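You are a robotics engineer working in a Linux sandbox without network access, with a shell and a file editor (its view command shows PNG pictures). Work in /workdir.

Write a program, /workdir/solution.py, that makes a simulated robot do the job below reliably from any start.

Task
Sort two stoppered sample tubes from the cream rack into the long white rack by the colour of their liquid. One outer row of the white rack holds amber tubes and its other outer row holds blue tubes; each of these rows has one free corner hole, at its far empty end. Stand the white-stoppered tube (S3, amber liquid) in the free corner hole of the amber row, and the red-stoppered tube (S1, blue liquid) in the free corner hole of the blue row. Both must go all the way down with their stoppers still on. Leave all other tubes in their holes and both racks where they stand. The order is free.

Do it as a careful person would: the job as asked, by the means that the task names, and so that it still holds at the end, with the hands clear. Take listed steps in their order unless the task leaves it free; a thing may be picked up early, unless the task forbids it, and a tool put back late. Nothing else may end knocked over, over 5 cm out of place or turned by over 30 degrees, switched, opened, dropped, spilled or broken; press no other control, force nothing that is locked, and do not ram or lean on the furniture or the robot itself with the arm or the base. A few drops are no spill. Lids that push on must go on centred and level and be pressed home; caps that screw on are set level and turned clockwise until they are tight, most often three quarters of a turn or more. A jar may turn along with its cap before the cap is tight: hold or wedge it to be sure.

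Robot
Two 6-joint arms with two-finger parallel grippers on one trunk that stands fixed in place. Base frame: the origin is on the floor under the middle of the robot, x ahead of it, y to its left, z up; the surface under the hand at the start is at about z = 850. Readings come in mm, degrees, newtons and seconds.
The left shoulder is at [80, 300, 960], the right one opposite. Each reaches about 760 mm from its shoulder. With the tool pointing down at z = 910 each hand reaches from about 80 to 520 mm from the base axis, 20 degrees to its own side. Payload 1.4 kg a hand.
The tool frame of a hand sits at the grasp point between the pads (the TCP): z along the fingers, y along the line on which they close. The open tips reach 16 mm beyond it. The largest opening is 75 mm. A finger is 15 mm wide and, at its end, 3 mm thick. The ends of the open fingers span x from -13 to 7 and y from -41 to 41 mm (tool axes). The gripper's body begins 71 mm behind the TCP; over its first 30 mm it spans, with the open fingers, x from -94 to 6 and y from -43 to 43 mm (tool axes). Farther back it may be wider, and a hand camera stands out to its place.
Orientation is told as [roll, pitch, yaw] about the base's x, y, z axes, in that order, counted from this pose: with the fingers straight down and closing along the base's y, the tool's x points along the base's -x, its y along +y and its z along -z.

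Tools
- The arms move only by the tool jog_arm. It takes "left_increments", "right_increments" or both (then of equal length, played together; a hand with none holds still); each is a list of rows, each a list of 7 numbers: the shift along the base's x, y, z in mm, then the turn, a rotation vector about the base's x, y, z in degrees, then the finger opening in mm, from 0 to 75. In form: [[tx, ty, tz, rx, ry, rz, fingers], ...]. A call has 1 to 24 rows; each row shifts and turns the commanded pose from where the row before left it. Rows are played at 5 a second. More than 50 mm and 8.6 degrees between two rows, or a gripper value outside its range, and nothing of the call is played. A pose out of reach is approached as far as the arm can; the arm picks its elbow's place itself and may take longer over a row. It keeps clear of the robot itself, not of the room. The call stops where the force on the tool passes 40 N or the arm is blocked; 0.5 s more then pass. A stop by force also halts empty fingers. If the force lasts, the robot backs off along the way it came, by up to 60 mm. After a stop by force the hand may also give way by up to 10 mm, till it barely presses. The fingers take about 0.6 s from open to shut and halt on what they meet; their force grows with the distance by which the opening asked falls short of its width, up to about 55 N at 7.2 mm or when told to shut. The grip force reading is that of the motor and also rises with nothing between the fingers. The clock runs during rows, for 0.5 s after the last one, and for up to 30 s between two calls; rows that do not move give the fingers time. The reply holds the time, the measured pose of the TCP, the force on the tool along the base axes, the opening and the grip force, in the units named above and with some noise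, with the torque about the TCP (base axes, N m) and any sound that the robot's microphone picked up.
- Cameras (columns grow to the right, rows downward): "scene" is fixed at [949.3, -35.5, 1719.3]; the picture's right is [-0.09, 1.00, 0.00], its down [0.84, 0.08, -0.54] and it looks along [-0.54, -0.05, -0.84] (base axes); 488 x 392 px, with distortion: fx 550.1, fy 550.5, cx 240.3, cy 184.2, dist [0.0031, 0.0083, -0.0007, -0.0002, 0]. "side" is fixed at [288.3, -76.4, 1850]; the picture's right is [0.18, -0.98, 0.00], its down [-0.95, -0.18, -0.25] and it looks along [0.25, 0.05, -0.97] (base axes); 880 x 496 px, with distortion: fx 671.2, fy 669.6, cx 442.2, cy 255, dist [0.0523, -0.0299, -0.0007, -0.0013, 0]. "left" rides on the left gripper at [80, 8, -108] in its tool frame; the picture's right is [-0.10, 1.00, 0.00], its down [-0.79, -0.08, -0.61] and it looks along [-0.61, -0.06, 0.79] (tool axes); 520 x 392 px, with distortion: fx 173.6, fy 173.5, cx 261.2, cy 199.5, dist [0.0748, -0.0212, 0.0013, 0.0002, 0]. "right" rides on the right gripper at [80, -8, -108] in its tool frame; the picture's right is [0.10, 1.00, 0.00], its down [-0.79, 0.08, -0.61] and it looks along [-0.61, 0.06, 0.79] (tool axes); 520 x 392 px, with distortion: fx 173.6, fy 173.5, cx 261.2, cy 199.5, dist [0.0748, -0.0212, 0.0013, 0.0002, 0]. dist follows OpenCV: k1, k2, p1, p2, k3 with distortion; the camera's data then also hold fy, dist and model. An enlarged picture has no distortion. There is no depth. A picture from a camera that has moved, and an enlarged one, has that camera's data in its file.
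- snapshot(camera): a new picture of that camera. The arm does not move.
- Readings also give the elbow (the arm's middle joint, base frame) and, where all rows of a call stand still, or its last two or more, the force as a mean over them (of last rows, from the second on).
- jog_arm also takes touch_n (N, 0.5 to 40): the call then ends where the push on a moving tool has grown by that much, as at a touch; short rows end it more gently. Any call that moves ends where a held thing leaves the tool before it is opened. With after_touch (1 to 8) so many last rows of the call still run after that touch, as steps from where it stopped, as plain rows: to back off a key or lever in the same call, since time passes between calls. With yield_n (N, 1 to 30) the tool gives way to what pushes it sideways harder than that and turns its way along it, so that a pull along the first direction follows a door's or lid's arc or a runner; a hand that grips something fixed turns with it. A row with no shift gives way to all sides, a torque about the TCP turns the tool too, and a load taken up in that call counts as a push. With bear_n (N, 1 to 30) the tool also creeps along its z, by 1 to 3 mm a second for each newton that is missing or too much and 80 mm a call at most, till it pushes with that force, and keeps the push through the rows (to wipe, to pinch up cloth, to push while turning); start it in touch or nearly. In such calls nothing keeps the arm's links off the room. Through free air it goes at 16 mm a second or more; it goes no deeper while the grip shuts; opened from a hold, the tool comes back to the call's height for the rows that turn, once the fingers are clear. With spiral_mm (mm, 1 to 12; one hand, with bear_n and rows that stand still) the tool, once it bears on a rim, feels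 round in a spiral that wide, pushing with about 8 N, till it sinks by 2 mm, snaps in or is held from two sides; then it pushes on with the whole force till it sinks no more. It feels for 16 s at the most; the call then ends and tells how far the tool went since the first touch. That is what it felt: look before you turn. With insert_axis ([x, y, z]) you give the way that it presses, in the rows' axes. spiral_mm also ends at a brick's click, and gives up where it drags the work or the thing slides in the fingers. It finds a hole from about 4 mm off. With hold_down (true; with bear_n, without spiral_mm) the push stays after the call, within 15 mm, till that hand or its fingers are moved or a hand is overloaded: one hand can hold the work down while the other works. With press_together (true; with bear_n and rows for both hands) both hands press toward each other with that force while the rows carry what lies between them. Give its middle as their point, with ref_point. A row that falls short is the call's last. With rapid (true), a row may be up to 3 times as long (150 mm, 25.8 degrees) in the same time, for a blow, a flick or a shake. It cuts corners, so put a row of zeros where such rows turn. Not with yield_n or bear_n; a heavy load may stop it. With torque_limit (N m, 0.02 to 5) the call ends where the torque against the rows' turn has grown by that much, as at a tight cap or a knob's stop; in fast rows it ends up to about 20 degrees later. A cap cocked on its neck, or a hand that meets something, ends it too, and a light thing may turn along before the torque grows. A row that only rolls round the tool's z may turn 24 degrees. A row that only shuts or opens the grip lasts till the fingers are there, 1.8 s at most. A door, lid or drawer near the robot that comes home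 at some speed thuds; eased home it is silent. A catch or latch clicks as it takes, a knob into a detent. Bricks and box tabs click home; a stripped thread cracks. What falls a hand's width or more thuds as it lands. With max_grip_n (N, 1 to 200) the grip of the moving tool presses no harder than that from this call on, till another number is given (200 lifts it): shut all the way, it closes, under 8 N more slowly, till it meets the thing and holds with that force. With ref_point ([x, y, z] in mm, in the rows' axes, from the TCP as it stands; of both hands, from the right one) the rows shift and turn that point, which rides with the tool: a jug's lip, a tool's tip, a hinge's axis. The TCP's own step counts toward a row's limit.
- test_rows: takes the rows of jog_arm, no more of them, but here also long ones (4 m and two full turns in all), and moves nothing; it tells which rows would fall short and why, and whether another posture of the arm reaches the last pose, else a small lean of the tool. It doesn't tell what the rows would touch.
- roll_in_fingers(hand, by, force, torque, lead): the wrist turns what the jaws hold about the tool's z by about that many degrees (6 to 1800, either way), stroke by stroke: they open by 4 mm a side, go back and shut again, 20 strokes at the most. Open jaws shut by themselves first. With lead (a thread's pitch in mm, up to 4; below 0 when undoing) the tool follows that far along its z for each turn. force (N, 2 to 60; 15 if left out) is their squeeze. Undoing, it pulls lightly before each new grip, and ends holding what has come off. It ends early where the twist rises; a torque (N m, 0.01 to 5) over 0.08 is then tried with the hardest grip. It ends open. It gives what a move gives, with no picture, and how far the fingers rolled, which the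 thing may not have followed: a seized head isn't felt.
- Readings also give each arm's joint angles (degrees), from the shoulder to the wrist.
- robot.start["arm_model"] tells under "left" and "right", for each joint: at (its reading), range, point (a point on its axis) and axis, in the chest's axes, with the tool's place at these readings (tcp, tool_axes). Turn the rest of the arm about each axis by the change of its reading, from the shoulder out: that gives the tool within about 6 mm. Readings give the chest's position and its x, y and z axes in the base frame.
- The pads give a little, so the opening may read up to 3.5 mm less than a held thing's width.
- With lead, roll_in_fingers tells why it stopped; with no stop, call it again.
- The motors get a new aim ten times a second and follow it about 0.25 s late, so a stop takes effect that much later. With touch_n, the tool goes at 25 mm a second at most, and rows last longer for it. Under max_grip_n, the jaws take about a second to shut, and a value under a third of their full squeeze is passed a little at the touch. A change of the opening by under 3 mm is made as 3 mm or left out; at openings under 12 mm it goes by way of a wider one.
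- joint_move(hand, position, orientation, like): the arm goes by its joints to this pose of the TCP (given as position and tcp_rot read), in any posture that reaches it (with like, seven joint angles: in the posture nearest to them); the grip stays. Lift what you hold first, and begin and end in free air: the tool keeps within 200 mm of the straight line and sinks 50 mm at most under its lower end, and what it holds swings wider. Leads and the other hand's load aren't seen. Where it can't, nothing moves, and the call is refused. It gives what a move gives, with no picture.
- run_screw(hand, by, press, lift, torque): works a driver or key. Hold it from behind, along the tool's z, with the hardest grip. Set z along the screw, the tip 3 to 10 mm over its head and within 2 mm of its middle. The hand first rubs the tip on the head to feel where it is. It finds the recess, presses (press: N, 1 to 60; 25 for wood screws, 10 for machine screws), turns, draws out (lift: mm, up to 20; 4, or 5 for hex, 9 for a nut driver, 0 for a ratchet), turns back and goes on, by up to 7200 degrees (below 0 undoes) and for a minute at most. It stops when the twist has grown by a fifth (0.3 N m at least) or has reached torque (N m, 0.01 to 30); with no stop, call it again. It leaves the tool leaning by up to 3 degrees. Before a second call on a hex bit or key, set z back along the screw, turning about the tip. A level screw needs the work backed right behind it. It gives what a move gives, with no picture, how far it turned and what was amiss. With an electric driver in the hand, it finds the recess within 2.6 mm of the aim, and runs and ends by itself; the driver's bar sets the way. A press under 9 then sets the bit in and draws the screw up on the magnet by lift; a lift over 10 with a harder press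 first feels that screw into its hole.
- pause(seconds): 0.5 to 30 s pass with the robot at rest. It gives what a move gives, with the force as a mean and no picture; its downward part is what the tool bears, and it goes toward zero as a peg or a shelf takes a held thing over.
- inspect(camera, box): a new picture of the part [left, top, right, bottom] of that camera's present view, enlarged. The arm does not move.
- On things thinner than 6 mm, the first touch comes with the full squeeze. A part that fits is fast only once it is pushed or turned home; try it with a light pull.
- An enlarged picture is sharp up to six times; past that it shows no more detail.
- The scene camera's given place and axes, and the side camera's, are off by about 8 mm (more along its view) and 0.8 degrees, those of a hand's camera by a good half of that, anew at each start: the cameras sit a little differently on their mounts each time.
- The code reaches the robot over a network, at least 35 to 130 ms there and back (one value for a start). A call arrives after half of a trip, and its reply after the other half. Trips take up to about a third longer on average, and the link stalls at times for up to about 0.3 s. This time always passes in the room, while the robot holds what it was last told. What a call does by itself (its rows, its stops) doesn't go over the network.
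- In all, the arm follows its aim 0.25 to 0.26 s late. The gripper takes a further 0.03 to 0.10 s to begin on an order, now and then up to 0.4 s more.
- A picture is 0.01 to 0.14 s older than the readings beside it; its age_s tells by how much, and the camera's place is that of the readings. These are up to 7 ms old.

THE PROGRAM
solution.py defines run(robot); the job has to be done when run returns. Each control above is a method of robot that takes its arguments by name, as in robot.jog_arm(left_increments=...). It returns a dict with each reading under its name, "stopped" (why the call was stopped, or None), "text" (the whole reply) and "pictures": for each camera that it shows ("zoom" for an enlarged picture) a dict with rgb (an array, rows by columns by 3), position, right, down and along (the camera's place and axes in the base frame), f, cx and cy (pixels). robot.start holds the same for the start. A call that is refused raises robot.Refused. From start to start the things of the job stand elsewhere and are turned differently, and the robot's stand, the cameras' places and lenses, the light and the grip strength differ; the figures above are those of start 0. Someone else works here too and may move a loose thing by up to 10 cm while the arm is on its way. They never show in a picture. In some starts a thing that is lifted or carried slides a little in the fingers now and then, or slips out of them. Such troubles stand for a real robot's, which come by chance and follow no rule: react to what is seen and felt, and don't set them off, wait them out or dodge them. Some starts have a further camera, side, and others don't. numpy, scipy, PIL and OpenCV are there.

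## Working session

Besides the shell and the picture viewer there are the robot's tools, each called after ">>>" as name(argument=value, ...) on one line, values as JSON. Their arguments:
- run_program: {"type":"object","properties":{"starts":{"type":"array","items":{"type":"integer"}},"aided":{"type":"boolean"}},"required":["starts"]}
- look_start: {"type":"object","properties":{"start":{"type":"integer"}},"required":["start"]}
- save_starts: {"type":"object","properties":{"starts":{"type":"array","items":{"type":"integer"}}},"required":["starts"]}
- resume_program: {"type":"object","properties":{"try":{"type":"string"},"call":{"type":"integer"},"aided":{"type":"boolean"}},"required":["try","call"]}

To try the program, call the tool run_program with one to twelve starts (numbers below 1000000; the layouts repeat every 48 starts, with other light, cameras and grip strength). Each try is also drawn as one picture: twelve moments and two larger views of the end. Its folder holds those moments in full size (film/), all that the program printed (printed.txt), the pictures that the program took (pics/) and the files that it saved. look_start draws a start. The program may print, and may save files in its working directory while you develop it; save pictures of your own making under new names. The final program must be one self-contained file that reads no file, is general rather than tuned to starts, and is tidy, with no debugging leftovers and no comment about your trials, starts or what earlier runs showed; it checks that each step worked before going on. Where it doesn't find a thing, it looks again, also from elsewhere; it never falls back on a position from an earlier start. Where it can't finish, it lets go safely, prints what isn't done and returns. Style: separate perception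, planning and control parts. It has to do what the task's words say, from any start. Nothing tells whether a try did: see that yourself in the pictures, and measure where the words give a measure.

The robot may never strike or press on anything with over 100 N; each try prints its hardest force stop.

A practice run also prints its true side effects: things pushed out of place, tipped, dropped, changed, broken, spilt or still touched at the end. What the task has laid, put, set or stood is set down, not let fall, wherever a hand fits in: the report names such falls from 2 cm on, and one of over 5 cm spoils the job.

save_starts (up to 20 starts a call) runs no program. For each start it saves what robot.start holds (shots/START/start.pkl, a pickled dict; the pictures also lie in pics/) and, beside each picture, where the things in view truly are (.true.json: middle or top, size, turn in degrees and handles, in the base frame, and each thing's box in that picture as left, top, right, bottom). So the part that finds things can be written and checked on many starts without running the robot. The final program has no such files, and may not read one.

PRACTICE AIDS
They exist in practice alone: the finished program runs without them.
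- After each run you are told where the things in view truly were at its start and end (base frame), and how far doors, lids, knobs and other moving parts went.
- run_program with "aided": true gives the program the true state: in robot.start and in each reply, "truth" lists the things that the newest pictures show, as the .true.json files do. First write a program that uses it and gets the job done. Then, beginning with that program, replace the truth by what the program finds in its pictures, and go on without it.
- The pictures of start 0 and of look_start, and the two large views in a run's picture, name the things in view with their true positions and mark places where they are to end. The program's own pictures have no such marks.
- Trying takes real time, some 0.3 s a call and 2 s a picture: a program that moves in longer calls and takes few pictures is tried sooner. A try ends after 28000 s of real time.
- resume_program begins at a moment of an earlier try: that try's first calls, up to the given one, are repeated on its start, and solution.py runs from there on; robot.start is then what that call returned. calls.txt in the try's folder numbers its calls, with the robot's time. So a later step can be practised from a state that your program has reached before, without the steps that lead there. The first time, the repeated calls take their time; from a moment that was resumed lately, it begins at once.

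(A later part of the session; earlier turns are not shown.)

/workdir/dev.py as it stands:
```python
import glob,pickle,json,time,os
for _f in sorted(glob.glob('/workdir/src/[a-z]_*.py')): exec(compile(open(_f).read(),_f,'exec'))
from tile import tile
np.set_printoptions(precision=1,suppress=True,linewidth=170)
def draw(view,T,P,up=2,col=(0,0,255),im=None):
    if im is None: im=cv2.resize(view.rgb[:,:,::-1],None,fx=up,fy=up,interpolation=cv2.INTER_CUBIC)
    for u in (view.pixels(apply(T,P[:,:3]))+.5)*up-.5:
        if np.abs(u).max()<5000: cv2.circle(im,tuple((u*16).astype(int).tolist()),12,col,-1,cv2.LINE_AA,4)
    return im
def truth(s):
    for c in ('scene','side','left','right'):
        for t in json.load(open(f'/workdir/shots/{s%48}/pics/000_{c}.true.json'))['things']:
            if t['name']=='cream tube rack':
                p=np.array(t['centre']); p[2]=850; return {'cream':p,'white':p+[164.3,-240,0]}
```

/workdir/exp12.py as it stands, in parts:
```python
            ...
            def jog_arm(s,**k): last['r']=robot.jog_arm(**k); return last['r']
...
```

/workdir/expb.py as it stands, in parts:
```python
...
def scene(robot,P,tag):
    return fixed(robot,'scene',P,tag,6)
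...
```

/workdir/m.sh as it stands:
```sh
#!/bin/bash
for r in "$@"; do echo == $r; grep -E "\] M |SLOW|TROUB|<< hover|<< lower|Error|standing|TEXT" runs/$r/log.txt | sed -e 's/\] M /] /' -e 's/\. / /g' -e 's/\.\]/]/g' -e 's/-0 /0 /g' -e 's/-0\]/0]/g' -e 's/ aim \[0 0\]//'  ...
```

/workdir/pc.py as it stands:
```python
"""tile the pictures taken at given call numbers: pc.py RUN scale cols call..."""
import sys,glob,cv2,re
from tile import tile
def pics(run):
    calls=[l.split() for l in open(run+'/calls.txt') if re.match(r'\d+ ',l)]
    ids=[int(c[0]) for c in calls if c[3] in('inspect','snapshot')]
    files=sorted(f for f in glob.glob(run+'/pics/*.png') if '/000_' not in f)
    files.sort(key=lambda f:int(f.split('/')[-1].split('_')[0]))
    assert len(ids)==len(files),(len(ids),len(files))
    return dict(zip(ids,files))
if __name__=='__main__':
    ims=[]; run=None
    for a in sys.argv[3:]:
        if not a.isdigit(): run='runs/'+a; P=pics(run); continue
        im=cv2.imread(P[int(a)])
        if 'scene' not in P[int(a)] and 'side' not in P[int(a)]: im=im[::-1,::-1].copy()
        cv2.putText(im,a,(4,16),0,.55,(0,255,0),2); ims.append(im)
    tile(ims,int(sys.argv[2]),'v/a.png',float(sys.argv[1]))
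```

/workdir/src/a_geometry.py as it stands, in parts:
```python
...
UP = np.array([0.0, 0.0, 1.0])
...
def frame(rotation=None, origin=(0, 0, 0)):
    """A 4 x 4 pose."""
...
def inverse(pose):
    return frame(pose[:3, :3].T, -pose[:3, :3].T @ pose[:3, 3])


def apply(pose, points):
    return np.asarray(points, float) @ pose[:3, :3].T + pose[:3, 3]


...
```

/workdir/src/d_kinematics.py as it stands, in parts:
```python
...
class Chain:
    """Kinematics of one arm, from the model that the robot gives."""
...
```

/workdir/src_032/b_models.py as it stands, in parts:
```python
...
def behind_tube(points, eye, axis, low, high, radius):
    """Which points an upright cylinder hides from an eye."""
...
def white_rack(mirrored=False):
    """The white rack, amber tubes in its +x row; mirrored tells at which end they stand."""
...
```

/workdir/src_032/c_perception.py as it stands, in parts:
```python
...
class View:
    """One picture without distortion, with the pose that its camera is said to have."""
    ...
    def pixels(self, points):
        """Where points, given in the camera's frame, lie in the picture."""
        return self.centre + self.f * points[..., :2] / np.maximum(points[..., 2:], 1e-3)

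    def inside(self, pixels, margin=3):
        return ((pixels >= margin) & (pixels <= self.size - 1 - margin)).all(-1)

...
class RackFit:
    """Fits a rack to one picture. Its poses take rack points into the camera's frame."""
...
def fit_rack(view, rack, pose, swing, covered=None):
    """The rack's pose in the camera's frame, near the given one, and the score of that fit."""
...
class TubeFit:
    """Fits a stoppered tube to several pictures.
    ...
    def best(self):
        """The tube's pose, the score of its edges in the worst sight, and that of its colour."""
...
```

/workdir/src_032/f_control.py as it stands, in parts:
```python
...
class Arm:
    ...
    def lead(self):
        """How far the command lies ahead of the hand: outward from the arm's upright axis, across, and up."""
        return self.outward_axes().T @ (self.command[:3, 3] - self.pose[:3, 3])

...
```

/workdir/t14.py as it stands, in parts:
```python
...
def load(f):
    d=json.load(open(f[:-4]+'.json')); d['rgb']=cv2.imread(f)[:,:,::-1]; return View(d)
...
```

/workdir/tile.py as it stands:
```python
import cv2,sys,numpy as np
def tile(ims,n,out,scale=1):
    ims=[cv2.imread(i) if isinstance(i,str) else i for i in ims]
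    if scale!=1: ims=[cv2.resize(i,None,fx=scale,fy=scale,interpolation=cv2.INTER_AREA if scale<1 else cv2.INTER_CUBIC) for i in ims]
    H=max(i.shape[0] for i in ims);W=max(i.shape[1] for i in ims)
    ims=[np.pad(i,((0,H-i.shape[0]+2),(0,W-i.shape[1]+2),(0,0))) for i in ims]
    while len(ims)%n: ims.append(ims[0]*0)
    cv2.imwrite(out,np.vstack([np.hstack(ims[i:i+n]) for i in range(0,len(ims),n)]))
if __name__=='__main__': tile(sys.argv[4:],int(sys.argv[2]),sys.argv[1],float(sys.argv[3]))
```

```bash
cd /workdir; ./m.sh 037_start8 | tail -16; python3 - <<'E'
from pc import pics
from tile import tile
import cv2
P=pics('runs/037_start9')
ims=[cv2.imread(P[c])[::-1,::-1] for c in (124,125)]+[cv2.imread(P[127])]+[cv2.imread(P[c])[::-1,::-1] for c in (222,223)]+[cv2.imread(P[225])]
tile(ims,3,'v/a.png',0.9)
E
```

```text
409 -6.0 g dz -5.8 z 7.9 off [1.1 -0.7] g [1.1 -0.7] in [-8.9 -7.8 80.3] sp 110 0.55
414 -3.7 g dz -4.3 z 4.3 off [1.7 -0.9] g [0.4 -0.7] in [-9.1 -8 80.4] sp 113 0.55
419 0.5 g dz -1.8 z 2.3 off [-0.5 0.4] g [-0.6 0.4] in [-9 -8.1 80.3] sp 113 0.52
420 << hover None
425 -3.6 g dz -3.2 z -0.8 off [0.4 -0.3] g [0.4 -0.1] in [-9.1 -8.1 80.2] sp 113 0.55
430 -2.2 g dz -4.5 z -5.5 off [0.9 0.6] g [0.9 0.9] in [-9.2 -8.2 80.3] sp 114 0.46
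435 0.0 g dz 0.4 z -5.4 off [0.8 0.1] g [0.8 0.6] in [-9.2 -8.3 80.2] sp 114 0.47
440 0.0 g dz 0.1 z -5.4 off [0.8 0.3] g [0.8 0.4] in [-9.2 -8.3 80.2] sp 115 0.47
445 0.0 g dz -0.1 z -5.4 off [0.9 0.4] g [0.7 0.5] in [-9.2 -8.2 80.2] sp 115 0.47
450 0.0 g dz -1.6 z -7.2 off [-0.7 0.2] g [-0.7 0.3] in [-9.1 -8.1 80.3] sp 116 0.41
455 -6.0 g dz -6.0 z -12.6 off [-0.5 0] g [-0.6 0] in [-9.1 -8.1 80.3] sp 118 0.39
460 TROUBLE the two cameras don't agree on the tube None
461 SLOW 59.48985457420349
462 SLOW 53.9444899559021
 if len(BAD)>1: raise SystemError('blow-up?')
SystemError: blow-up?
```

View /workdir/v/a.png

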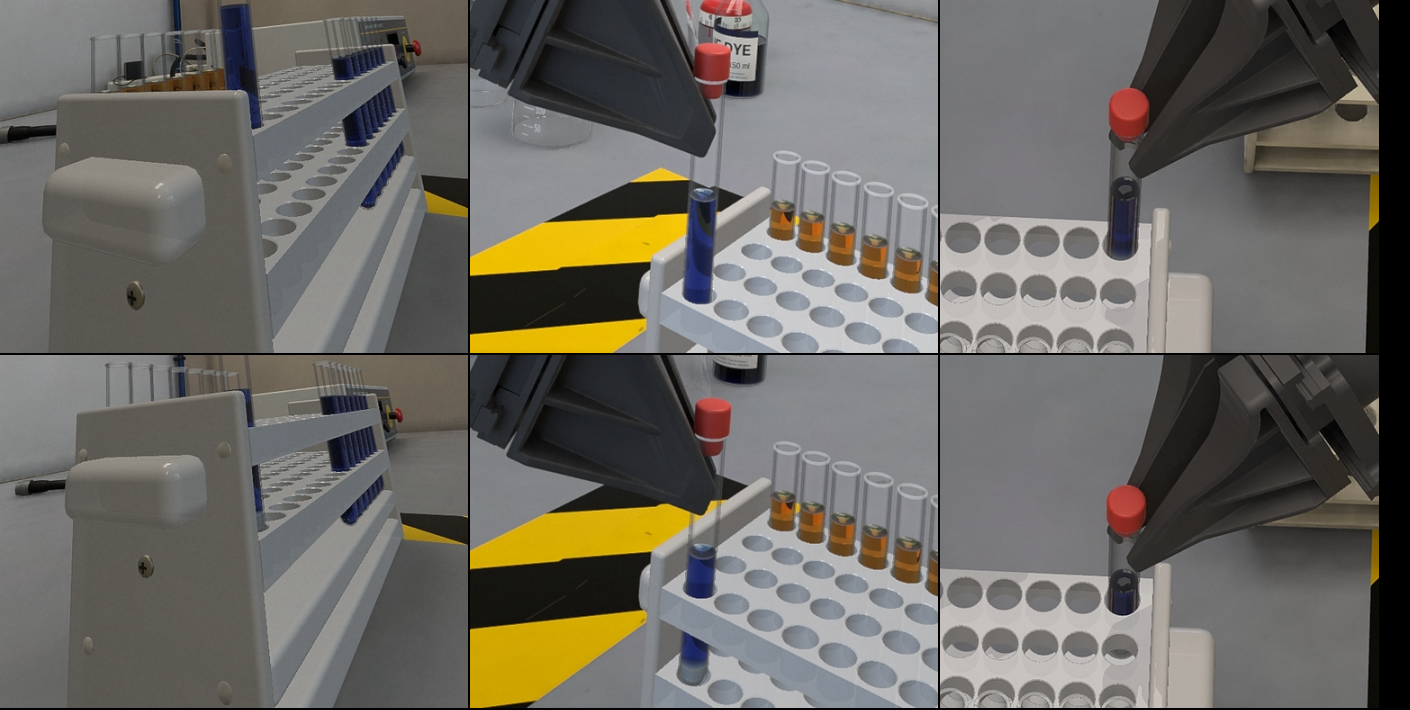

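```bash
cd /workdir; cat > t42.py <<'E'
from dev import *
rows=[]
for s in range(40):
    d=pickle.load(open(f'shots/{s}/start.pkl','rb')); w=truth(s)['white']; p=d['pictures']
    o=[s,*p['scene']['position'],p['scene']['f'],*(p['side']['position'] if 'side' in p else (0,0,0)),*w[:2]]
    for g in ((-32,106,103),(32,-106,103)):
        e=np.array(p['scene']['position'])-(w+g); o+=[np.degrees(np.arctan2(np.hypot(*e[:2]),e[2])),np.degrees(np.arctan2(e[1],e[0]))]
        v=View(p['scene']); o.append(v.inside(v.pixels(apply(inverse(v.pose),w+g+[[0,0,0],[0,0,130]]))).all())
    rows.append(o)
R=np.array(rows,float); np.set_printoptions(precision=0)
print(R.min(0)); print(R.max(0)); print(R[::4]); print((R[:,7]>0).sum(), np.sort(R[:,8]))
E
python3 t42.py
```

```text
[    0.  -140. -1130.  1477.   404.    -1.  -268.  1788.   543.  -177.    22.  -141.     1.    20.  -163.     1.]
[  39. 1174. 1134. 2171.  550.  844.  234. 2276.  789.  183.   57.   91.    1.   55.   96.    1.]
[[    0.   949.   -36.  1719.   550.   288.   -76.  1850.   664.  -143.    22.     0.     1.    23.    40.     1.]
 [    4.   100.  -802.  1880.   550.   467.  -268.  1854.   614.  -177.    43.  -123.     1.    39.  -136.     1.]
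 [    8.  -140.  -999.  2086.   550.   267.    52.  1828.   614.   -98.    48.  -126.     1.    45.  -135.     1.]
 [   12.   206.  -614.  1508.   441.   219.   146.  2178.   664.    -3.    56.  -121.     1.    52.  -134.     1.]
 [   16.   105. -1130.  2041.   550.   675.  -172.  1788.   614.    27.    51.  -111.     1.    47.  -117.     1.]
 [   20.   128.  -378.  1702.   470.    -1.    57.  2128.   614.  -118.    38.  -141.     1.    36.  -163.     1.]
 [   24.   287.  -606.  1571.   488.   437.  -228.  2187.   614.  -121.    47.  -117.     1.    40.  -133.     1.]
 [   28.  1131.   -27.  1960.   550.    65.    68.  2147.   614.  -114.    29.    -2.     1.    27.    22.     1.]
 [   32.  1103.    69.  1754.   550.   264.    -4.  2000.   614.   104.    34.   -15.     1.    30.     9.     1.]
 [   36.   312.  -460.  1685.   404.   596.    54.  2189.   614.    22.    41.  -115.     1.    35.  -132.     1.]]
40 [543. 551. 560. 572. 609. 614. 614. 614. 614. 614. 614. 614. 614. 614. 614. 614. 614. 614. 614. 614. 614. 614. 614. 614. 614. 614. 631. 652. 664. 664. 681. 707. 710.
 716. 736. 744. 751. 785. 788. 789.]
```

```bash
cd /workdir; cat > t43.py <<'E'
from dev import *
for s in (1,2,3):
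    D=pickle.load(open(f'runs/036_start{s}/fr.pkl','rb')); c=Chain.__new__(Chain); c.__dict__=D['chain']
    o=D[110,1]; cmd=np.degrees([x[0] for x in o]); qr=np.degrees([x[2] for x in o]); lead=cmd-(qr-qr[0])
    for j in (1,2,3):
        v=(10*(lead[:,j]-lead[7:49,j].mean())).round().astype(int)
        print(s,j,' | '.join(' '.join(map(str,v[a:b])) for a,b in ((0,7),(7,21),(21,35),(35,49),(49,56))))
E
python3 t43.py
```

```text
1 1 -2 0 3 5 7 9 10 | 6 4 1 -1 -4 -5 -7 -5 -6 -5 -8 -6 -7 -5 | -4 0 1 4 6 8 9 9 8 8 9 10 9 11 | 7 5 2 0 -3 -5 -7 -4 -6 -6 -6 -6 -7 -5 | -3 0 2 5 7 8 9
1 2 4 2 3 0 1 1 -1 | -2 -5 0 -3 -2 -4 1 -1 -1 -1 1 0 0 1 | 4 6 7 7 3 5 4 5 3 2 2 2 -1 -2 | -4 -6 -5 0 -2 -2 -2 -3 -1 -2 -2 0 0 -1 | 3 5 7 5 5 5 4
1 3 0 2 4 5 4 5 6 | 0 3 -2 -2 0 0 1 1 -2 1 -2 -2 -3 -5 | -2 0 -1 0 2 -2 -1 1 2 1 4 4 5 8 | 5 3 2 -1 0 0 -3 0 -1 -2 1 -3 -4 -3 | -4 -2 -2 -2 1 -1 3
2 1 -6 -3 -1 2 4 6 8 | 6 3 2 -1 -3 -6 -7 -7 -8 -8 -6 -6 -4 -6 | -3 -1 2 4 6 8 9 9 10 9 9 8 10 9 | 7 4 2 -1 -3 -5 -6 -7 -5 -6 -6 -5 -5 -6 | -3 -1 2 4 7 9 9
2 2 8 8 9 10 10 10 8 | 5 3 3 4 4 2 0 2 1 0 -1 0 -1 -1 | 1 3 3 5 5 3 3 3 1 4 4 4 1 4 | 1 -1 -3 -4 -2 -3 -5 -4 -6 -4 -7 -6 -8 -8 | -6 -3 -1 -1 0 -3 -1
2 3 -3 -3 -1 -1 -3 -2 0 | -3 -2 -5 -5 -6 -5 -4 -3 -4 -3 -4 -3 0 -3 | -1 0 1 0 2 3 3 1 5 2 3 3 6 3 | 2 1 2 1 -1 2 1 1 3 0 3 4 3 3 | 5 5 5 6 7 8 7
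3 1 -3 -1 2 4 7 8 10 | 6 5 1 -1 -3 -5 -7 -7 -7 -6 -7 -6 -7 -6 | -5 -2 0 3 5 8 8 10 8 9 10 10 9 10 | 7 5 2 0 -3 -5 -7 -6 -6 -6 -6 -5 -6 -7 | -4 -1 1 4 6 9 9
3 2 2 4 2 2 3 4 3 | 1 -1 0 -2 0 -2 -2 0 1 0 1 -1 -1 2 | 5 6 5 6 4 2 4 2 1 1 1 0 2 1 | -1 -3 -3 -3 -3 -5 -5 -5 -5 -4 -3 -3 0 -3 | 0 1 -1 1 2 -3 0
3 3 0 2 3 4 3 1 4 | -1 0 -3 0 -3 -2 -2 -2 -4 -3 -2 -4 -2 -4 | -3 -4 -4 -1 0 2 3 3 2 -1 2 5 4 6 | 2 3 1 3 1 2 0 1 2 0 1 3 -2 -2 | 1 -1 2 3 2 1 3
```

```bash
cd /workdir; cat > t44.py <<'E'
from t14 import *
run=sys.argv[1]; P=pics('runs/'+run); D=pickle.load(open(f'runs/{run}/scene.pkl','rb'))
pose=None; ims=[]; rows=[]
for k,(c,colour,hole,T,place) in enumerate(D[int(sys.argv[2]):int(sys.argv[3])]):
    white=white_rack(); white=white if white.goals[colour]==hole else white_rack(True)
    v=load(P[c])
    def covered(pts,eye): return behind_tube(pts,eye,hole,T[2,3],T[2,3]+111,7)
    if pose is None:
        w=load(f'runs/{run}/pics/000_scene.png'); pose,s=fit_rack(w,white,inverse(w.pose)@place,0.03); print('whole',s)
    pose,s=fit_rack(v,white,pose,0.0,covered); cam=inverse(pose)
    f=TubeFit([(v,cam)],colour,T,T@frame(None,40*UP),(1.2,1.2,.3,.02,.02,.001),white.hidden); U,e,l=f.best()
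    z=max(103-T[2,3],5.6)
    print(c,f'z {T[2,3]-103:.1f} rack {s:.2f} edges {e:.2f} at plate',apply(T,z*UP)[:2]-hole,apply(U,z*UP)[:2]-hole,'top',apply(T,105*UP)[:2]-hole,apply(U,105*UP)[:2]-hole)
    if k%5==0: ims.append(draw(v,pose@U,f.sights[0][2],2,(0,255,0),draw(v,pose,RackFit(v,white,pose,covered).edges,2))[100:700,200:700])
tile(ims[:3],3,'v/a.png')
E
python3 t44.py 037_start9 10 26
```

```text
whole 0.6368485501649604
127 z -12.4 rack 0.84 edges 0.71 at plate [-0.6 -0.1] [-0.3  0.3] top [-1.   0.6] [-1.5  1.8]
164 z 15.4 rack 0.86 edges 0.69 at plate [ 0.2 -0.6] [-0.7 -0.9] top [ 0.  -0.4] [-0.8 -0.3]
169 z 6.5 rack 0.86 edges 0.73 at plate [ 0.6 -0.5] [ 0.7 -0.8] top [ 0.4 -0.5] [-0.4 -0.3]
174 z 4.5 rack 0.86 edges 0.70 at plate [ 1.  -0.7] [ 1.  -0.9] top [ 0.3 -0.5] [-0.4 -0.2]
179 z 1.8 rack 0.85 edges 0.72 at plate [1.9 0.4] [2.  0.2] top [ 0.5 -0.1] [0.4 0.6]
184 z 0.5 rack 0.85 edges 0.73 at plate [0.5 0.4] [0.7 0.1] top [0.2 0.3] [-0.5  0.8]
190 z -1.5 rack 0.85 edges 0.75 at plate [0.8 0.1] [ 2.2 -0.6] top [ 0.6 -0.1] [0.  0.3]
195 z -4.5 rack 0.85 edges 0.72 at plate [-0.1  0. ] [-0.7 -0.4] top [-0.1 -0.1] [-0.4  0.3]
200 z -8.8 rack 0.85 edges 0.71 at plate [-0.2 -0.2] [-0.1  0.8] top [-0.2 -0.4] [-0.3  0.1]
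205 z -16.2 rack 0.84 edges 0.73 at plate [ 0.3 -0.5] [ 0.7 -0.7] top [ 0.2 -0.6] [0. 0.]
210 z -23.2 rack 0.83 edges 0.70 at plate [ 0.6 -0.6] [ 1.  -0.6] top [ 0.5 -0.9] [ 0.7 -0. ]
215 z -30.9 rack 0.83 edges 0.70 at plate [ 0.4 -0.5] [ 0.6 -0.5] top [ 1.  -0.8] [ 0.6 -0.2]
220 z -36.1 rack 0.84 edges 0.69 at plate [ 0.5 -0.6] [ 0.7 -0.5] top [ 0.9 -0.9] [ 0.7 -0.1]
225 z -37.9 rack 0.84 edges 0.68 at plate [ 0.3 -0.1] [0.4 0.2] top [ 0.3 -0.6] [0.5 0.6]
230 z -40.5 rack 0.84 edges 0.65 at plate [-0.3 -0.1] [-0.4  0.2] top [ 0.1 -0.2] [-0.1  0.8]
235 z -44.1 rack 0.83 edges 0.64 at plate [0.8 0.2] [-0.1  0.4] top [1.6 0.3] [-0.2  0.6]
```

View /workdir/v/a.png

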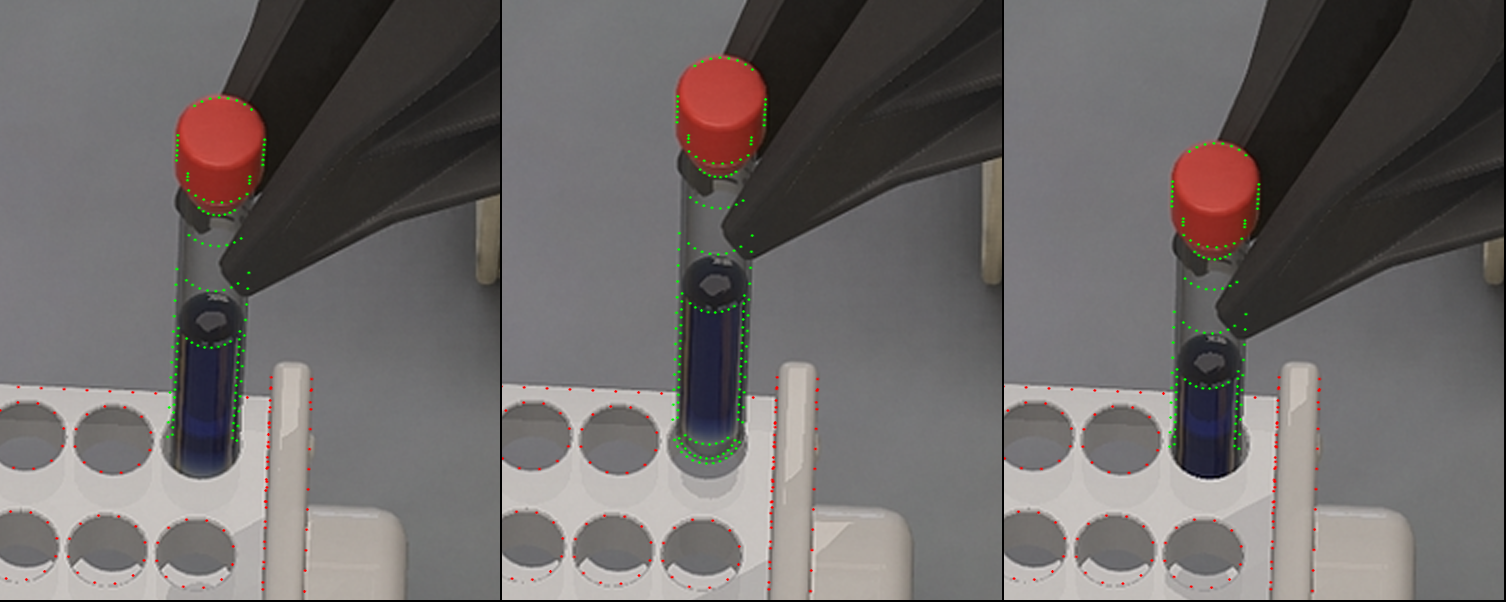

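```bash
cd /workdir; python3 - <<'E'
from pc import pics
from tile import tile
import cv2
P=pics('runs/037_start8')
ims=[cv2.imread(P[c])[::-1,::-1] for c in (452,453,457,458)]+[cv2.imread(P[455]),cv2.imread(P[459])[::-1,::-1]]
tile(ims,3,'v/a.png',0.9)
E
tail -8 runs/037_start8/calls.txt; grep -E "^\[45[0-9]\]" runs/037_start8/log.txt | cut -c1-170
```

```text
455 393.6 s inspect
456 393.9 s inspect
457 396.5 s jog_arm
458 396.5 s inspect
459 396.7 s inspect
460 396.8 s inspect
461 402.4 s jog_arm
462 407.8 s jog_arm
[450]  tube 0.41 0.52 moved tip [-0.2 -0.2 -0.] top [-0.1 -0.1 -0.]
[450] M 0.0 g dz -1.6 z -7.2 off [-0.7 0.2] g [-0.7 0.3] aim [0. 0.] in [-9.1 -8.1 80.3] sp 116 0.41
[453] r [0.87] tip [-0.7 0.1 -12.5] lean [0. -0.] lead [1. -0.9 -7.7] w 11.2 spare 118
[455]  tube 0.39 0.56 moved tip [0.2 0.1 -0.] top [0. -0. -0.]
[455] M -6.0 g dz -6.0 z -12.6 off [-0.5 0.] g [-0.6 0.] aim [0. 0.] in [-9.1 -8.1 80.3] sp 118 0.39
[458] r [0.78] tip [-0.3 0.2 -18.3] lean [-0.1 -0.1] lead [0.7 -0.3 -7.9] w 11.2 spare 121Traceback (most recent call last):
  File "<stdin>", line 5, in <module>
KeyError: 452
```

View /workdir/v/a.png

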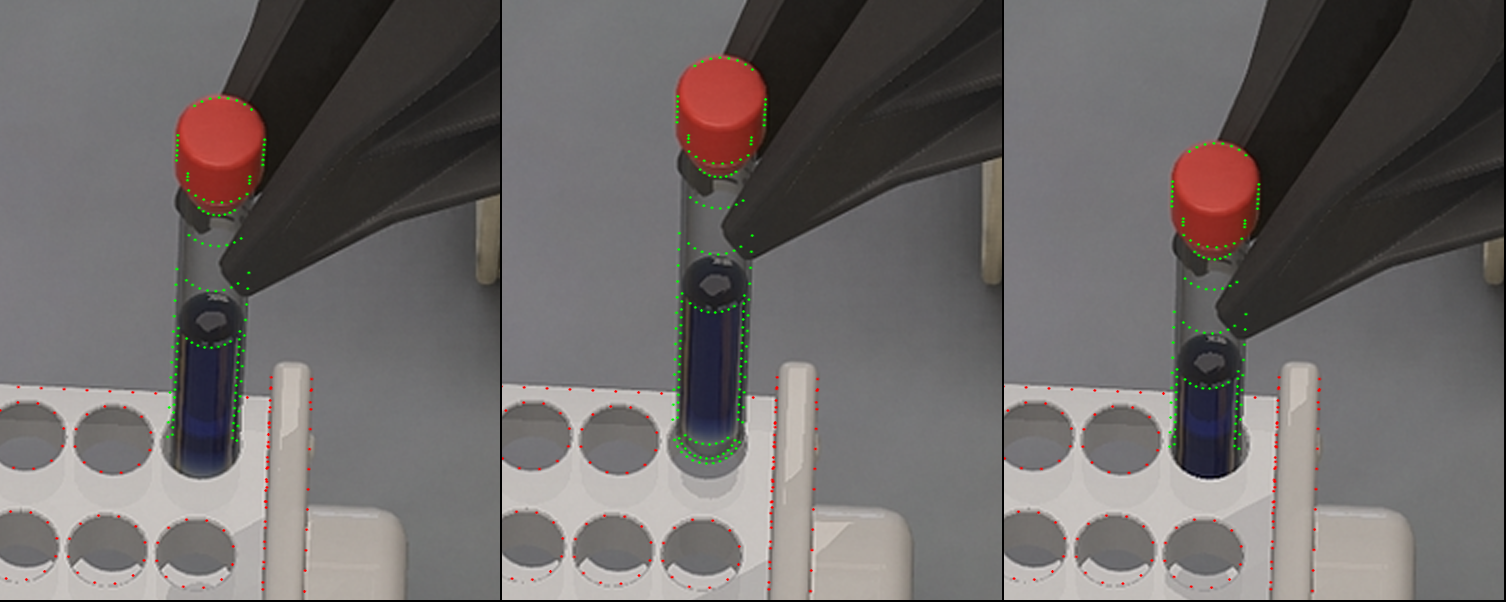

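```bash
cd /workdir; grep -h "\] grip" runs/037_start{8,9,1}/log.txt | tr '\n' ' '; echo; grep -h "\] grip" runs/020_start{2,3}/log.txt | head -20 | tr '\n' ' '; echo; grep -n -B3 -A12 "def grip" runs/020_start2/solution.py | head -40; grep -n "GRIP" runs/020_start2/solution.py; grep -hoE "w [0-9.]+" runs/020_start2/log.txt | uniq -c | head -30 | tr '\n' ' '
```

```text
[29] l cream [0.88] grip pt [-0.6 0.4 145.3] pitch 70.0 lead [0.9 1. -5.4] w 44.0 spare 286  [31] l cream [0.84] grip pt [-0.3 0.3 123.1] pitch 69.7 lead [0.7 0.3 -4.2] w 44.0 spare 302  [33] l cream [0.83] grip pt [0.3 -1.2 103.5] pitch 69.8 lead [0.2 0.5 -3.9] w 29.9 spare 315  [35] l cream [0.77] grip pt [0.3 -2.2 87.5] pitch 69.3 lead [0. 1.1 -4.1] w 29.9 spare 326  [37] l cream [0.84] grip pt [-0.5 -0.3 77.4] pitch 70.0 lead [0.4 2.1 -3.8] w 29.9 spare 334  [39] l cream [0.83] grip pt [-0.6 -0.2 72.5] pitch 70.0 lead [-0.2 0.9 -4.1] w 29.9 spare 337  [40] grip 14.0 11.2 [41] l [0.83] grip pt [-0.3 -0.3 72.3] pitch 70.1 lead [0.1 1. -3.9] w 11.2 spare 337 [57] r white [0.78, 1.04] grip pt [-169.9 -243.8 273.8] pitch 52.3 lead [0.5 2.6 -4.8] w 75.0 spare 79 place [615.4 -98.1 842.7] tilt [1.1 -1.7 0.] [87] grip 3.0 11.2 [150] r white [0.8, 1.02] grip pt [-192.8 -4.7 255.6] pitch 52.0 lead [0.7 2.5 -4.7] w 75.0 spare 71 place [615.3 -97.9 842.8] tilt [1.1 -1.8 0.] [180] grip 3.0 11.2 [230] l white [0.73, 0.99] grip pt [-67.2 -3.8 173.5] pitch 43.1 lead [-0.4 1.1 4.8] w 26.2 spare 23 place [613.3 -95. 849.9] tilt [0. 0.4 0.] [235] l cream [0.83, 0.89] grip pt [-238.7 39.4 120.8] pitch 42.3 lead [-0.7 0.1 3.9] w 26.2 spare 170 place [446.3 141. 848.3] tilt [-0.4 -0.1 0.] [238] l cream [0.86, 0.85] grip pt [-236.9 98.4 120.7] pitch 41.7 lead [-0.4 0.8 3.4] w 26.2 spare 172 place [446.7 143.5 848.5] tilt [-0.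 0.2 0.] [242] r cream [0.85, 0.86] grip pt [-50.8 202.2 128.4] pitch 41.6 lead [-2.1 1.3 4.7] w 75.0 spare 49 place [450.5 135.9 846.7] tilt [0.9 -1.5 0.] [244] r cream [0.97] grip pt [-2.9 -1.8 154.5] pitch 70.6 lead [-1.4 1.6 -4.1] w 44.0 spare 119  [246] r cream [0.88] grip pt [-1.4 -1. 119.5] pitch 69.4 lead [-0.3 1.7 -2.9] w 44.0 spare 126  [248] r cream [0.82] grip pt [-0.2 0.6 100.8] pitch 69.7 lead [-1.2 1.1 -4.1] w 29.9 spare 134  [250] r cream [0.73] grip pt [-1. 0.5 85.1] pitch 69.1 lead [0.6 -0. -4.8] w 29.9 spare 138  [252] r cream [0.78] grip pt [-0.3 0.3 75.1] pitch 69.7 lead [0.4 -0.6 -4.] w 29.9 spare 143  [254] r cream [0.78] grip pt [-0.2 0.3 70.6] pitch 69.7 lead [-0.1 -0.2 -4.8] w 29.9 spare 143  [255] grip 14.0 11.2 [256] r [0.8] grip pt [0.1 -0. 70.] pitch 69.8 lead [-0.2 -0.6 -5.6] w 11.2 spare 143 [277] l white [0.78, 1.05] grip pt [139.5 -133. 284.8] pitch 52.0 lead [0.4 -2.1 -6.9] w 26.2 spare 16 place [612.4 -97.4 849.7] tilt [0.1 0.4 0.] [314] grip 3.0 11.2 [379] l white [0.78, 1.05] grip pt [-256.1 1.1 252.6] pitch 52.2 lead [0.3 -2.4 -5.8] w 26.2 spare 17 place [612.8 -96.9 849.1] tilt [0.1 0.4 0.] [421] grip 3.0 11.2 [29] l cream [0.85] grip pt [1.5 3.8 143.] pitch 69.5 lead [-0. -0.5 -0.3] w 43.9 spare 315  [31] l cream [0.87] grip pt [1. -0.3 120.3] pitch 69.3 lead [-0.4 -1.3 -0.3] w 43.9 spare 334  [33] l cream [0.87] grip pt [0.2 -0.7 99.6] pitch 69.2 lead [-0. -0. 0.1] w 29.9 spare 351  [35] l cream [0.84] grip pt [0.7 -0.8 84.3] pitch 69.2 lead [-0.3 -0.2 0.3] w 29.9 spare 365  [37] l cream [0.84] grip pt [-0.6 -0.8 74.] pitch 69.3 lead [0.1 1. 0.2] w 29.9 spare 373  [38] grip 14.0 11.2 [39] l [0.86] grip pt [-0.2 0.2 73.1] pitch 69.5 lead [0.2 0.5 0.8] w 11.2 spare 374 [57] r white [0.81, 1.06] grip pt [-192.7 -235.5 281.4] pitch 51.8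 lead [-1.9 -0.6 2.8] w 74.9 spare 106 place [555.9 -89.5 851.3] tilt [0.5 1.5 0.] [87] grip 3.0 11.2 [145] r white [0.82, 1.06] grip pt [-189. -12.9 249.9] pitch 52.3 lead [-0.7 -0.4 0.1] w 74.9 spare 103 place [556. -90.2 851.6] tilt [0.5 1.6 0.] [185] grip 3.0 11.2 [254] r white [0.84, 1.07] grip pt [-185.6 -14.5 246.1] pitch 52.0 lead [1.4 1.3 -4.4] w 74.9 spare 104 place [556.1 -90.3 851.2] tilt [0.6 1.5 0.] [284] grip 3.0 11.2 [332] r white [0.84, 1.08] grip pt [-187.9 -17.7 244.5] pitch 51.4 lead [1.5 1.4 -4.8] w 74.9 spare 104 place [555.8 -90.3 851.4] tilt [0.5 1.5 0.] [362] grip 3.0 11.2 [400] r white [0.82, 1.06] grip pt [-186.4 -18.9 249.5] pitch 51.7 lead [1.5 1.7 -4.6] w 74.9 spare 100 place [555.7 -90.5 851.4] tilt [0.5 1.6 0.] [29] l cream [0.89] grip pt [-1.7 -0.5 150.3] pitch 74.3 lead [0.7 1.3 -6.] w 44.0 spare 216  [31] l cream [0.85] grip pt [0.1 -0.6 126.9] pitch 73.6 lead [0.4 0.7 -6.4] w 44.0 spare 225  [33] l cream [0.81] grip pt [-0.1 -0.2 107.] pitch 73.7 lead [-0.3 1.2 -6.1] w 29.9 spare 234  [35] l cream [0.81] grip pt [1. -0.2 90.6] pitch 73.5 lead [-0.3 0.8 -5.4] w 29.9 spare 240  [37] l cream [0.83] grip pt [0.3 0.2 80.9] pitch 74.0 lead [-0.4 0.9 -5.7] w 29.9 spare 246  [39] l cream [0.82] grip pt [-0.1 -0.2 74.5] pitch 74.0 lead [-0.4 1.4 -4.9] w 29.9 spare 247  [40] grip 14.0 11.4 [41] l [0.81] grip pt [-0.1 0.5 74.] pitch 74.0 lead [-0.5 0.7 -4.9] w 11.4 spare 247 [59] r white [0.75, 1.04] grip pt [-205.2 -245.2 290.5] pitch 52.0 lead [1.5 2.2 -6.] w 75.0 spare 28 place [731. -48.7 859.2] tilt [-0.2 3.2 0.] [99] grip 3.0 11.7 [187] r white [0.71, 1.04] grip pt [-216.3 -3.6 240.5] pitch 52.2 lead [1.7 1.7 -6.4] w 75.0 spare 29 place [730.9 -48.8 860.] tilt [-0.2 3.3 0.] [242] grip 3.0 11.7 [341] r white [0.74, 1.04] grip pt [-215.8 -7.1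 239.5] pitch 52.5 lead [1.7 1.6 -6.2] w 75.0 spare 31 place [730.7 -48.2 859.3] tilt [-0.3 3.3 0.] [372] r white [0.73, 1.03] grip pt [-215.5 -5.5 240.6] pitch 52.4 lead [1.6 1.4 -5.8] w 75.0 spare 30 place [730.9 -48.1 859.2] tilt [-0.2 3.2 0.] [399] r white [0.72, 1.03] grip pt [-215.9 -4.7 242.4] pitch 52.3 lead [1.3 1.8 -6.4] w 75.0 spare 28 place [731.1 -48.5 859.5] tilt [-0.2 3.2 0.] 
[21] l cream [0.86] grip pt [2.7 3.9 146.5] pitch 70.3 lead [-0.4 1. -3.9] w 44.0 spare 298  [23] l cream [0.84] grip pt [0.1 1.5 124.] pitch 69.7 lead [-0. 0.1 -3.4] w 44.0 spare 316  [25] l cream [0.8] grip pt [1. -0.1 103.5] pitch 70.0 lead [-0.8 -0.1 -2.8] w 30.0 spare 333  [27] l cream [0.78] grip pt [0.3 0.3 88.5] pitch 69.7 lead [-1. -0.5 -2.9] w 30.0 spare 344  [29] l cream [0.79] grip pt [-0. 0.2 79.1] pitch 70.0 lead [-0.8 -0.4 -3.5] w 30.0 spare 351  [31] l cream [0.8] grip pt [-0.4 0.1 73.1] pitch 69.8 lead [-0.7 -0.7 -2.4] w 30.0 spare 354  [32] grip 11.9 [33] l cream [0.79] grip pt [-0.6 -0. 72.8] pitch 70.0 lead [-0.6 -0.4 -2.] w 11.9 spare 354  [394] l white [0.68, 0.96] grip pt [-67.6 -11.4 174.8] pitch 42.5 lead [-1.5 3. -3.] w 25.6 spare 65 place [618.6 -2.9 858.7] tilt [2.7 2.2 0.] [399] r cream [0.81, 0.89] grip pt [-48.3 203.3 131.1] pitch 39.4 lead [-0.3 2. -4.] w 75.0 spare 15 place [442.7 246.1 867.2] tilt [-1.4 4.7 0.] [401] r cream [0.88] grip pt [2.9 -2.3 140.9] pitch 69.1 lead [0.6 4.3 -4.7] w 44.0 spare 34  [403] r cream [0.87] grip pt [2.2 -0.3 126.8] pitch 68.9 lead [-1. 2.4 -9.3] w 44.0 spare 40  [405] r cream [0.87] grip pt [0.2 -0.6 114.6] pitch 68.3 lead [-0.9 2.2 -5.1] w 44.0 spare 44  [407] r cream [0.85] grip pt [0.6 -0.5 106.2] pitch 69.0 lead [-1.3 1.9 -8.7] w 30.0 spare 48  [409] r cream [0.8] grip pt [-0.2 -0.1 85.1] pitch 67.9 lead [-1. 1.2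 -7.7] w 30.0 spare 52  [411] r cream [0.79] grip pt [0.3 0.4 77.] pitch 67.5 lead [-0.6 0.6 -8.6] w 30.0 spare 54  [413] r cream [0.8] grip pt [0.7 0.3 71.9] pitch 67.8 lead [-0.7 -0.4 -8.6] w 30.0 spare 56  [414] grip 11.9 [415] r cream [0.81] grip pt [-0.1 -0.1 71.2] pitch 68.3 lead [-0.8 -0.9 -7.8] w 11.9 spare 56  [499] r white [0.88, 1.07] grip pt [-87.1 -2.3 167.1] pitch 42.0 lead [-2.2 -1.8 6.3] w 25.5 spare 30 place [607.5 -3.5 863.9] tilt [2.3 4.3 0.] 
210-    return np.array(marks)
211-
212-
213:def gripper_points(opening, camera_y):
214-    """Points (tool frame) on those sides of the gripper that come near things, each with a margin to keep."""
215-    points = []
216-    for z, side in itertools.product(np.arange(FINGER_REACH, -72, -4), (-1, 1)):
217-        thickness = np.interp(-z, (-16, 8, 45, 71), (3, 8, 27, 30))
218-        points += [(FINGER_EDGE, side * (opening / 2 + y), z, 0) for y in np.linspace(0, thickness, 5)]
219-        points += [(x, side * (opening / 2 + thickness), z, 0) for x in np.arange(0, 0.93 * z - 21, -6)[:6]]
220-    points += [(x, y, z, 2) for x, y in [(7, y) for y in range(-45, 46, 6)] + [(-10, -45), (-10, 45)]
221-               for z in range(-71, -102, -6)]
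222-    points += [(x, camera_y * x / 85, -120, 9) for x in range(0, 80, 6)]
223-    points += [(x, camera_y + y, z, 5) for x, y, z in itertools.product((72, 86, 100), (-11, 0, 11), (-107, -120, -133))]
224-    return np.array(points, float)
225-
--
709-    return apply(places[slot.rack], (*slot.hole, height))
710-
711-
712:def grip_height(pitch):
713-    """How far over a tube's bottom the fingers take it, so that they hold the glass and not the stopper."""
714-    sin, cos = np.sin(np.radians(pitch)), np.cos(np.radians(pitch))
715-    return TUBE_LENGTH - max(24.0 / sin, 16.5 / (sin - cos))
716-
717-
718:def grip_pose(chain, bottom, pitch, aside):
719-    """The tool's pose at an upright tube; aside (degrees) turns it out of the arm's plane."""
720-    rotation = tool_rotation(pitch, chain.bearing(bottom) + aside)
721-    return frame(rotation, bottom + grip_height(pitch) * UP - rotation @ GRIP_POINT)
722-
723-
724-def carry_pose(chain, bottom, held, aside):
725-    """The tool's pose that holds a tube upright with its bottom there; held is the tube's pose on the tool."""
726-    pitch = np.degrees(np.arctan2(-held[0, 2], -held[2, 2]))
727-    rotation = tool_rotation(pitch, chain.bearing(bottom) + aside)
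728-    rotation = turn_onto(rotation @ held[:3, 2], UP) @ rotation
729-    return frame(rotation, bottom - rotation @ held[:3, 3])
730-
--
613:GRIP_POINT = np.array([FINGER_EDGE, 0.0, 13.5])     # where a held tube crosses the fingers' lower edge
721:    return frame(rotation, bottom + grip_height(pitch) * UP - rotation @ GRIP_POINT)
802:GRIP_FORCE = 3.0
848:        self.play([self.command] * 9, max_grip_n=GRIP_FORCE)
1227:            T=h.tool(); e=apply(T,GRIP_POINT)-slot_point(h.places,s,s.rack.seat); o=f'grip pt {turn(-np.radians(h.chain.bearing(T[:3,3]))*UP)@e} pitch {np.degrees(np.arccos(-T[2,2])):.1f}'
      2 w 75.0       2 w 44.0       4 w 30.0       2 w 11.9       2 w 11.7      33 w 11.6       1 w 11.5       3 w 11.6       3 w 11.5       7 w 11.6      11 w 11.5       2 w 11.6       5 w 11.5       1 w 11.6       4 w 11.5       1 w 11.6       3 w 11.5       1 w 11.6       1 w 11.5       3 w 11.6      28 w 11.5       3 w 11.6       1 w 11.5       1 w 11.6       3 w 11.5       2 w 11.6       1 w 11.5       1 w 11.6       1 w 11.5       1 w 11.6 grep: runs/020_start3/log.txt: No such file or directory
```

```bash
cd /workdir; for s in 9 1; do grep -m1 "\] grip 14" runs/037_start$s/log.txt; done; cat > solution.py <<'E'
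def run(robot):
    out=[]
    def j(o,n=3,dz=0,**k):
        r=robot.jog_arm(left_increments=[[0,0,dz,0,0,0,o]]*n,**k)
        out.append(f"{o}/{k.get('max_grip_n','')}:{r['left_gripper_width']},{r['left_finger_force']}")
    j(0,5,2)
    j(0,max_grip_n=3); j(0,15); j(0,max_grip_n=1); j(0,15); j(0,max_grip_n=14); j(0,8,max_grip_n=3)
    for o in (8,10,11,11.3,11.6,11.9,12.2,12.5):
        j(o); j(0)
    j(20); j(0,12,max_grip_n=1); j(0,20); j(0,5,1); j(0,5,-1); j(20); j(0,12,max_grip_n=3); j(0,20); j(0,5,1); j(0,5,-1)
    j(20); j(11.5,6); j(11.5,20)
    print(' '.join(out))
E
```

```text
[38] grip 14.0 11.2
[40] grip 14.0 11.4
```

>>> resume_program(try="037_start9", call=38)

```text
start 9: the program ran to its end; ended at 132 s after 36 calls; force stops 0; side effects: sample is still touched; picture: runs/038_start9/film.png
truly, at the start (base frame, mm): sample tube middle [383.0, 154.0, 905.0], turned -90.0 degrees; white rack back row hole 15 top [592.0, -206.0, 887.0], turned -90.0 degrees; sample tube middle [383.0, 206.0, 905.0], turned -90.0 degrees; white rack front row hole 1 top [526.0, 6.0, 887.0], turned -90.0 degrees; tube stopper middle [383.0, 206.0, 957.0], turned -90.0 degrees; glass test tube middle [408.0, 179.0, 905.0], turned -90.0 degrees; cream tube rack middle [396.0, 140.0, 881.0], turned -90.0 degrees; tube stopper middle [383.0, 154.0, 957.0], turned -90.0 degrees; glass test tube middle [528.0, -206.0, 937.0], turned -90.0 degrees; glass test tube middle [408.0, 128.0, 905.0], turned -90.0 degrees; glass test tube middle [528.0, -191.0, 937.0], turned -90.0 degrees; glass test tube middle [528.0, -176.0, 937.0], turned -90.0 degrees; glass test tube middle [528.0, -161.0, 937.0], turned -90.0 degrees; glass test tube middle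 [527.0, -145.0, 937.0], turned -90.0 degrees; glass test tube middle [527.0, -130.0, 937.0], turned -90.0 degrees; blank tube middle [383.0, 76.0, 905.0], turned -90.0 degrees
truly, at the end (base frame, mm): sample tube middle [383.0, 155.0, 905.0], turned -89.0 degrees; white rack back row hole 15 top [592.0, -206.0, 887.0], turned -90.0 degrees; sample tube middle [382.0, 206.0, 905.0], turned -89.0 degrees; white rack front row hole 1 top [526.0, 6.0, 887.0], turned -90.0 degrees; tube stopper middle [384.0, 205.0, 957.0], turned -89.0 degrees; tube stopper middle [384.0, 155.0, 957.0], turned -89.0 degrees; glass test tube middle [408.0, 181.0, 905.0], turned -89.0 degrees; cream tube rack middle [395.0, 141.0, 881.0], turned -89.0 degrees; glass test tube middle [409.0, 129.0, 905.0], turned -89.0 degrees; blank tube middle [382.0, 76.0, 905.0], turned -89.0 degrees; glass test tube middle [528.0, -206.0, 937.0], turned -90.0 degrees; glass test tube middle [528.0, -191.0, 937.0], turned -90.0 degrees; glass test tube middle [528.0, -176.0, 937.0], turned -90.0 degrees; glass test tube middle [528.0, -161.0, 937.0], turned -90.0 degrees; glass test tube middle [527.0, -145.0, 937.0], turned -90.0 degrees; glass test tube middle [592.0, 7.0, 937.0], turned -90.0 degrees
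truly, parts that move: vortex mixer speed dial turns from 0 (shut) to 140 (open) degrees: 0 at the start, 0 to 0 on the way, 0 at the end; vortex mixer mode dial turns from 0 (shut) to 100 (open) degrees: 50 at the start, 50 to 50 on the way, 50 at the end; vortex mixer cup slides from 0 (shut) to 3 (open) mm: -0 at the start, -0 to -0 on the way, -0 at the end
0/:11.2,18.0 0/3:11.2,18.5 0/:11.2,18.3 0/1:11.2,18.3 0/:11.2,18.2 0/14:11.2,18.3 0/3:11.2,17.9 8/:11.2,18.8 0/:11.2,18.9 10/:11.2,18.5 0/:11.2,19.0 11/:10.7,57.6 0/:11.4,6.3 11.3/:11.7,0.9 0/:11.4,5.0 11.6/:12.5,0.0 0/:11.4,6.5 11.9/:12.5,0.1 0/:11.4,6.5 12.2/:11.7,0.8 0/:11.4,5.2 12.5/:11.7,0.7 0/:11.4,4.4 20/:20.5,0.1 0/1:11.2,24.1 0/:11.2,23.6 0/:11.2,24.3 0/:11.2,23.6 20/:20.0,0.1 0/3:11.4,7.5 0/:11.4,7.3 0/:11.4,6.9 0/:11.4,7.0 20/:20.3,0.0 11.5/:11.7,0.9 11.5/:11.7,0.5
```

```bash
cd /workdir; cat > solution.py <<'E'
def run(robot):
    def j(o,n=3,dz=0,**k):
        r=robot.jog_arm(left_increments=[[0,0,dz,0,0,0,o]]*n,**k)
        return f"{r['left_finger_force']}"
    for f in (1,1.5,2,3,4):
        for o in (16,26):
            out=[]
            for i in range(6):
                j(o); out.append(j(0,9,max_grip_n=f))
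            print(f,o,*out,'|',j(0,20))
E
```

```text
(no output)
```

>>> resume_program(try="037_start1", call=40)

```text
start 1: the program ran to its end; ended at 375 s after 130 calls; force stops 0; side effects: sample is still touched; picture: runs/039_start1/film.png
truly, at the start (base frame, mm): sample tube middle [559.0, 204.0, 905.0], turned -90.0 degrees; white rack back row hole 15 top [769.0, -156.0, 887.0], turned -90.0 degrees; sample tube middle [559.0, 256.0, 905.0], turned -90.0 degrees; white rack front row hole 1 top [703.0, 56.0, 887.0], turned -90.0 degrees; tube stopper middle [559.0, 256.0, 957.0], turned -90.0 degrees; glass test tube middle [584.0, 229.0, 905.0], turned -90.0 degrees; tube stopper middle [559.0, 204.0, 957.0], turned -90.0 degrees; cream tube rack middle [572.0, 190.0, 881.0], turned -90.0 degrees; glass test tube middle [584.0, 178.0, 905.0], turned -90.0 degrees; blank tube middle [559.0, 126.0, 905.0], turned -90.0 degrees; glass test tube middle [705.0, -156.0, 937.0], turned -90.0 degrees; glass test tube middle [705.0, -141.0, 937.0], turned -90.0 degrees; vortex mixer speed dial middle [578.0, 598.0, 883.0], turned to 0.0 degrees (shut 0.0, open 140.0); glass test tube middle [705.0, -126.0, 937.0], turned -90.0 degrees; glass test tube middle [705.0, -111.0, 937.0], turned -90.0 degrees; glass test tube middle [704.0, -95.0, 937.0], turned -90.0 degrees
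truly, at the end (base frame, mm): sample tube middle [559.0, 202.0, 905.0], turned -90.0 degrees; white rack back row hole 15 top [769.0, -156.0, 887.0], turned -90.0 degrees; sample tube middle [558.0, 255.0, 905.0], turned -78.0 degrees; white rack front row hole 1 top [703.0, 56.0, 887.0], turned -90.0 degrees; tube stopper middle [556.0, 256.0, 957.0], turned -78.0 degrees; glass test tube middle [584.0, 229.0, 905.0], turned -90.0 degrees; tube stopper middle [559.0, 201.0, 957.0], turned -90.0 degrees; cream tube rack middle [572.0, 190.0, 881.0], turned -90.0 degrees; glass test tube middle [584.0, 177.0, 905.0], turned -90.0 degrees; blank tube middle [560.0, 124.0, 905.0], turned -90.0 degrees; lab beaker middle [780.0, 390.0, 897.0], turned -70.0 degrees; glass test tube middle [769.0, 57.0, 937.0], turned -90.0 degrees; glass test tube middle [769.0, 42.0, 937.0], turned -90.0 degrees; glass test tube middle [769.0, 27.0, 937.0], turned -90.0 degrees; glass test tube middle [769.0, 11.0, 937.0], turned -90.0 degrees; controller power switch middle [637.0, -594.0, 913.0], turned to -9.0 degrees (shut -9.0, open 9.0)
truly, parts that move: vortex mixer speed dial turns from 0 (shut) to 140 (open) degrees: 0 at the start, 0 to 0 on the way, 0 at the end; vortex mixer mode dial turns from 0 (shut) to 100 (open) degrees: 50 at the start, 50 to 50 on the way, 50 at the end; vortex mixer cup slides from 0 (shut) to 3 (open) mm: -0 at the start, -0 to -0 on the way, -0 at the end; controller power switch turns from -9 (shut) to 9 (open) degrees: -9 at the start, -9 to -9 on the way, -9 at the end; colorimeter filter dial turns from 0 (shut) to 110 (open) degrees: 0 at the start, 0 to 0 on the way, 0 at the end; controller test button slides from 0 (shut) to 2 (open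) mm: -0 at the start, -0 to -0 on the way, -0 at the end
1 16 5.5 5.0 5.8 0.9 16.3 5.2 | 5.3
1 26 5.3 5.5 5.4 5.4 4.8 5.1 | 4.9
1.5 16 17.7 5.8 2.4 17.1 1.4 17.7 | 17.1
1.5 26 5.4 5.6 5.2 5.4 5.4 5.2 | 5.3
2 16 18.0 5.7 17.7 5.5 1.3 5.6 | 5.6
2 26 6.1 5.6 4.9 5.7 6.0 6.2 | 6.2
3 16 6.0 19.7 6.2 19.2 6.2 19.7 | 18.9
3 26 6.9 6.9 4.8 6.5 6.0 5.9 | 5.6
4 16 20.5 6.3 19.6 5.9 20.5 6.5 | 6.2
4 26 5.6 5.4 5.3 20.2 6.7 20.0 | 20.3
```

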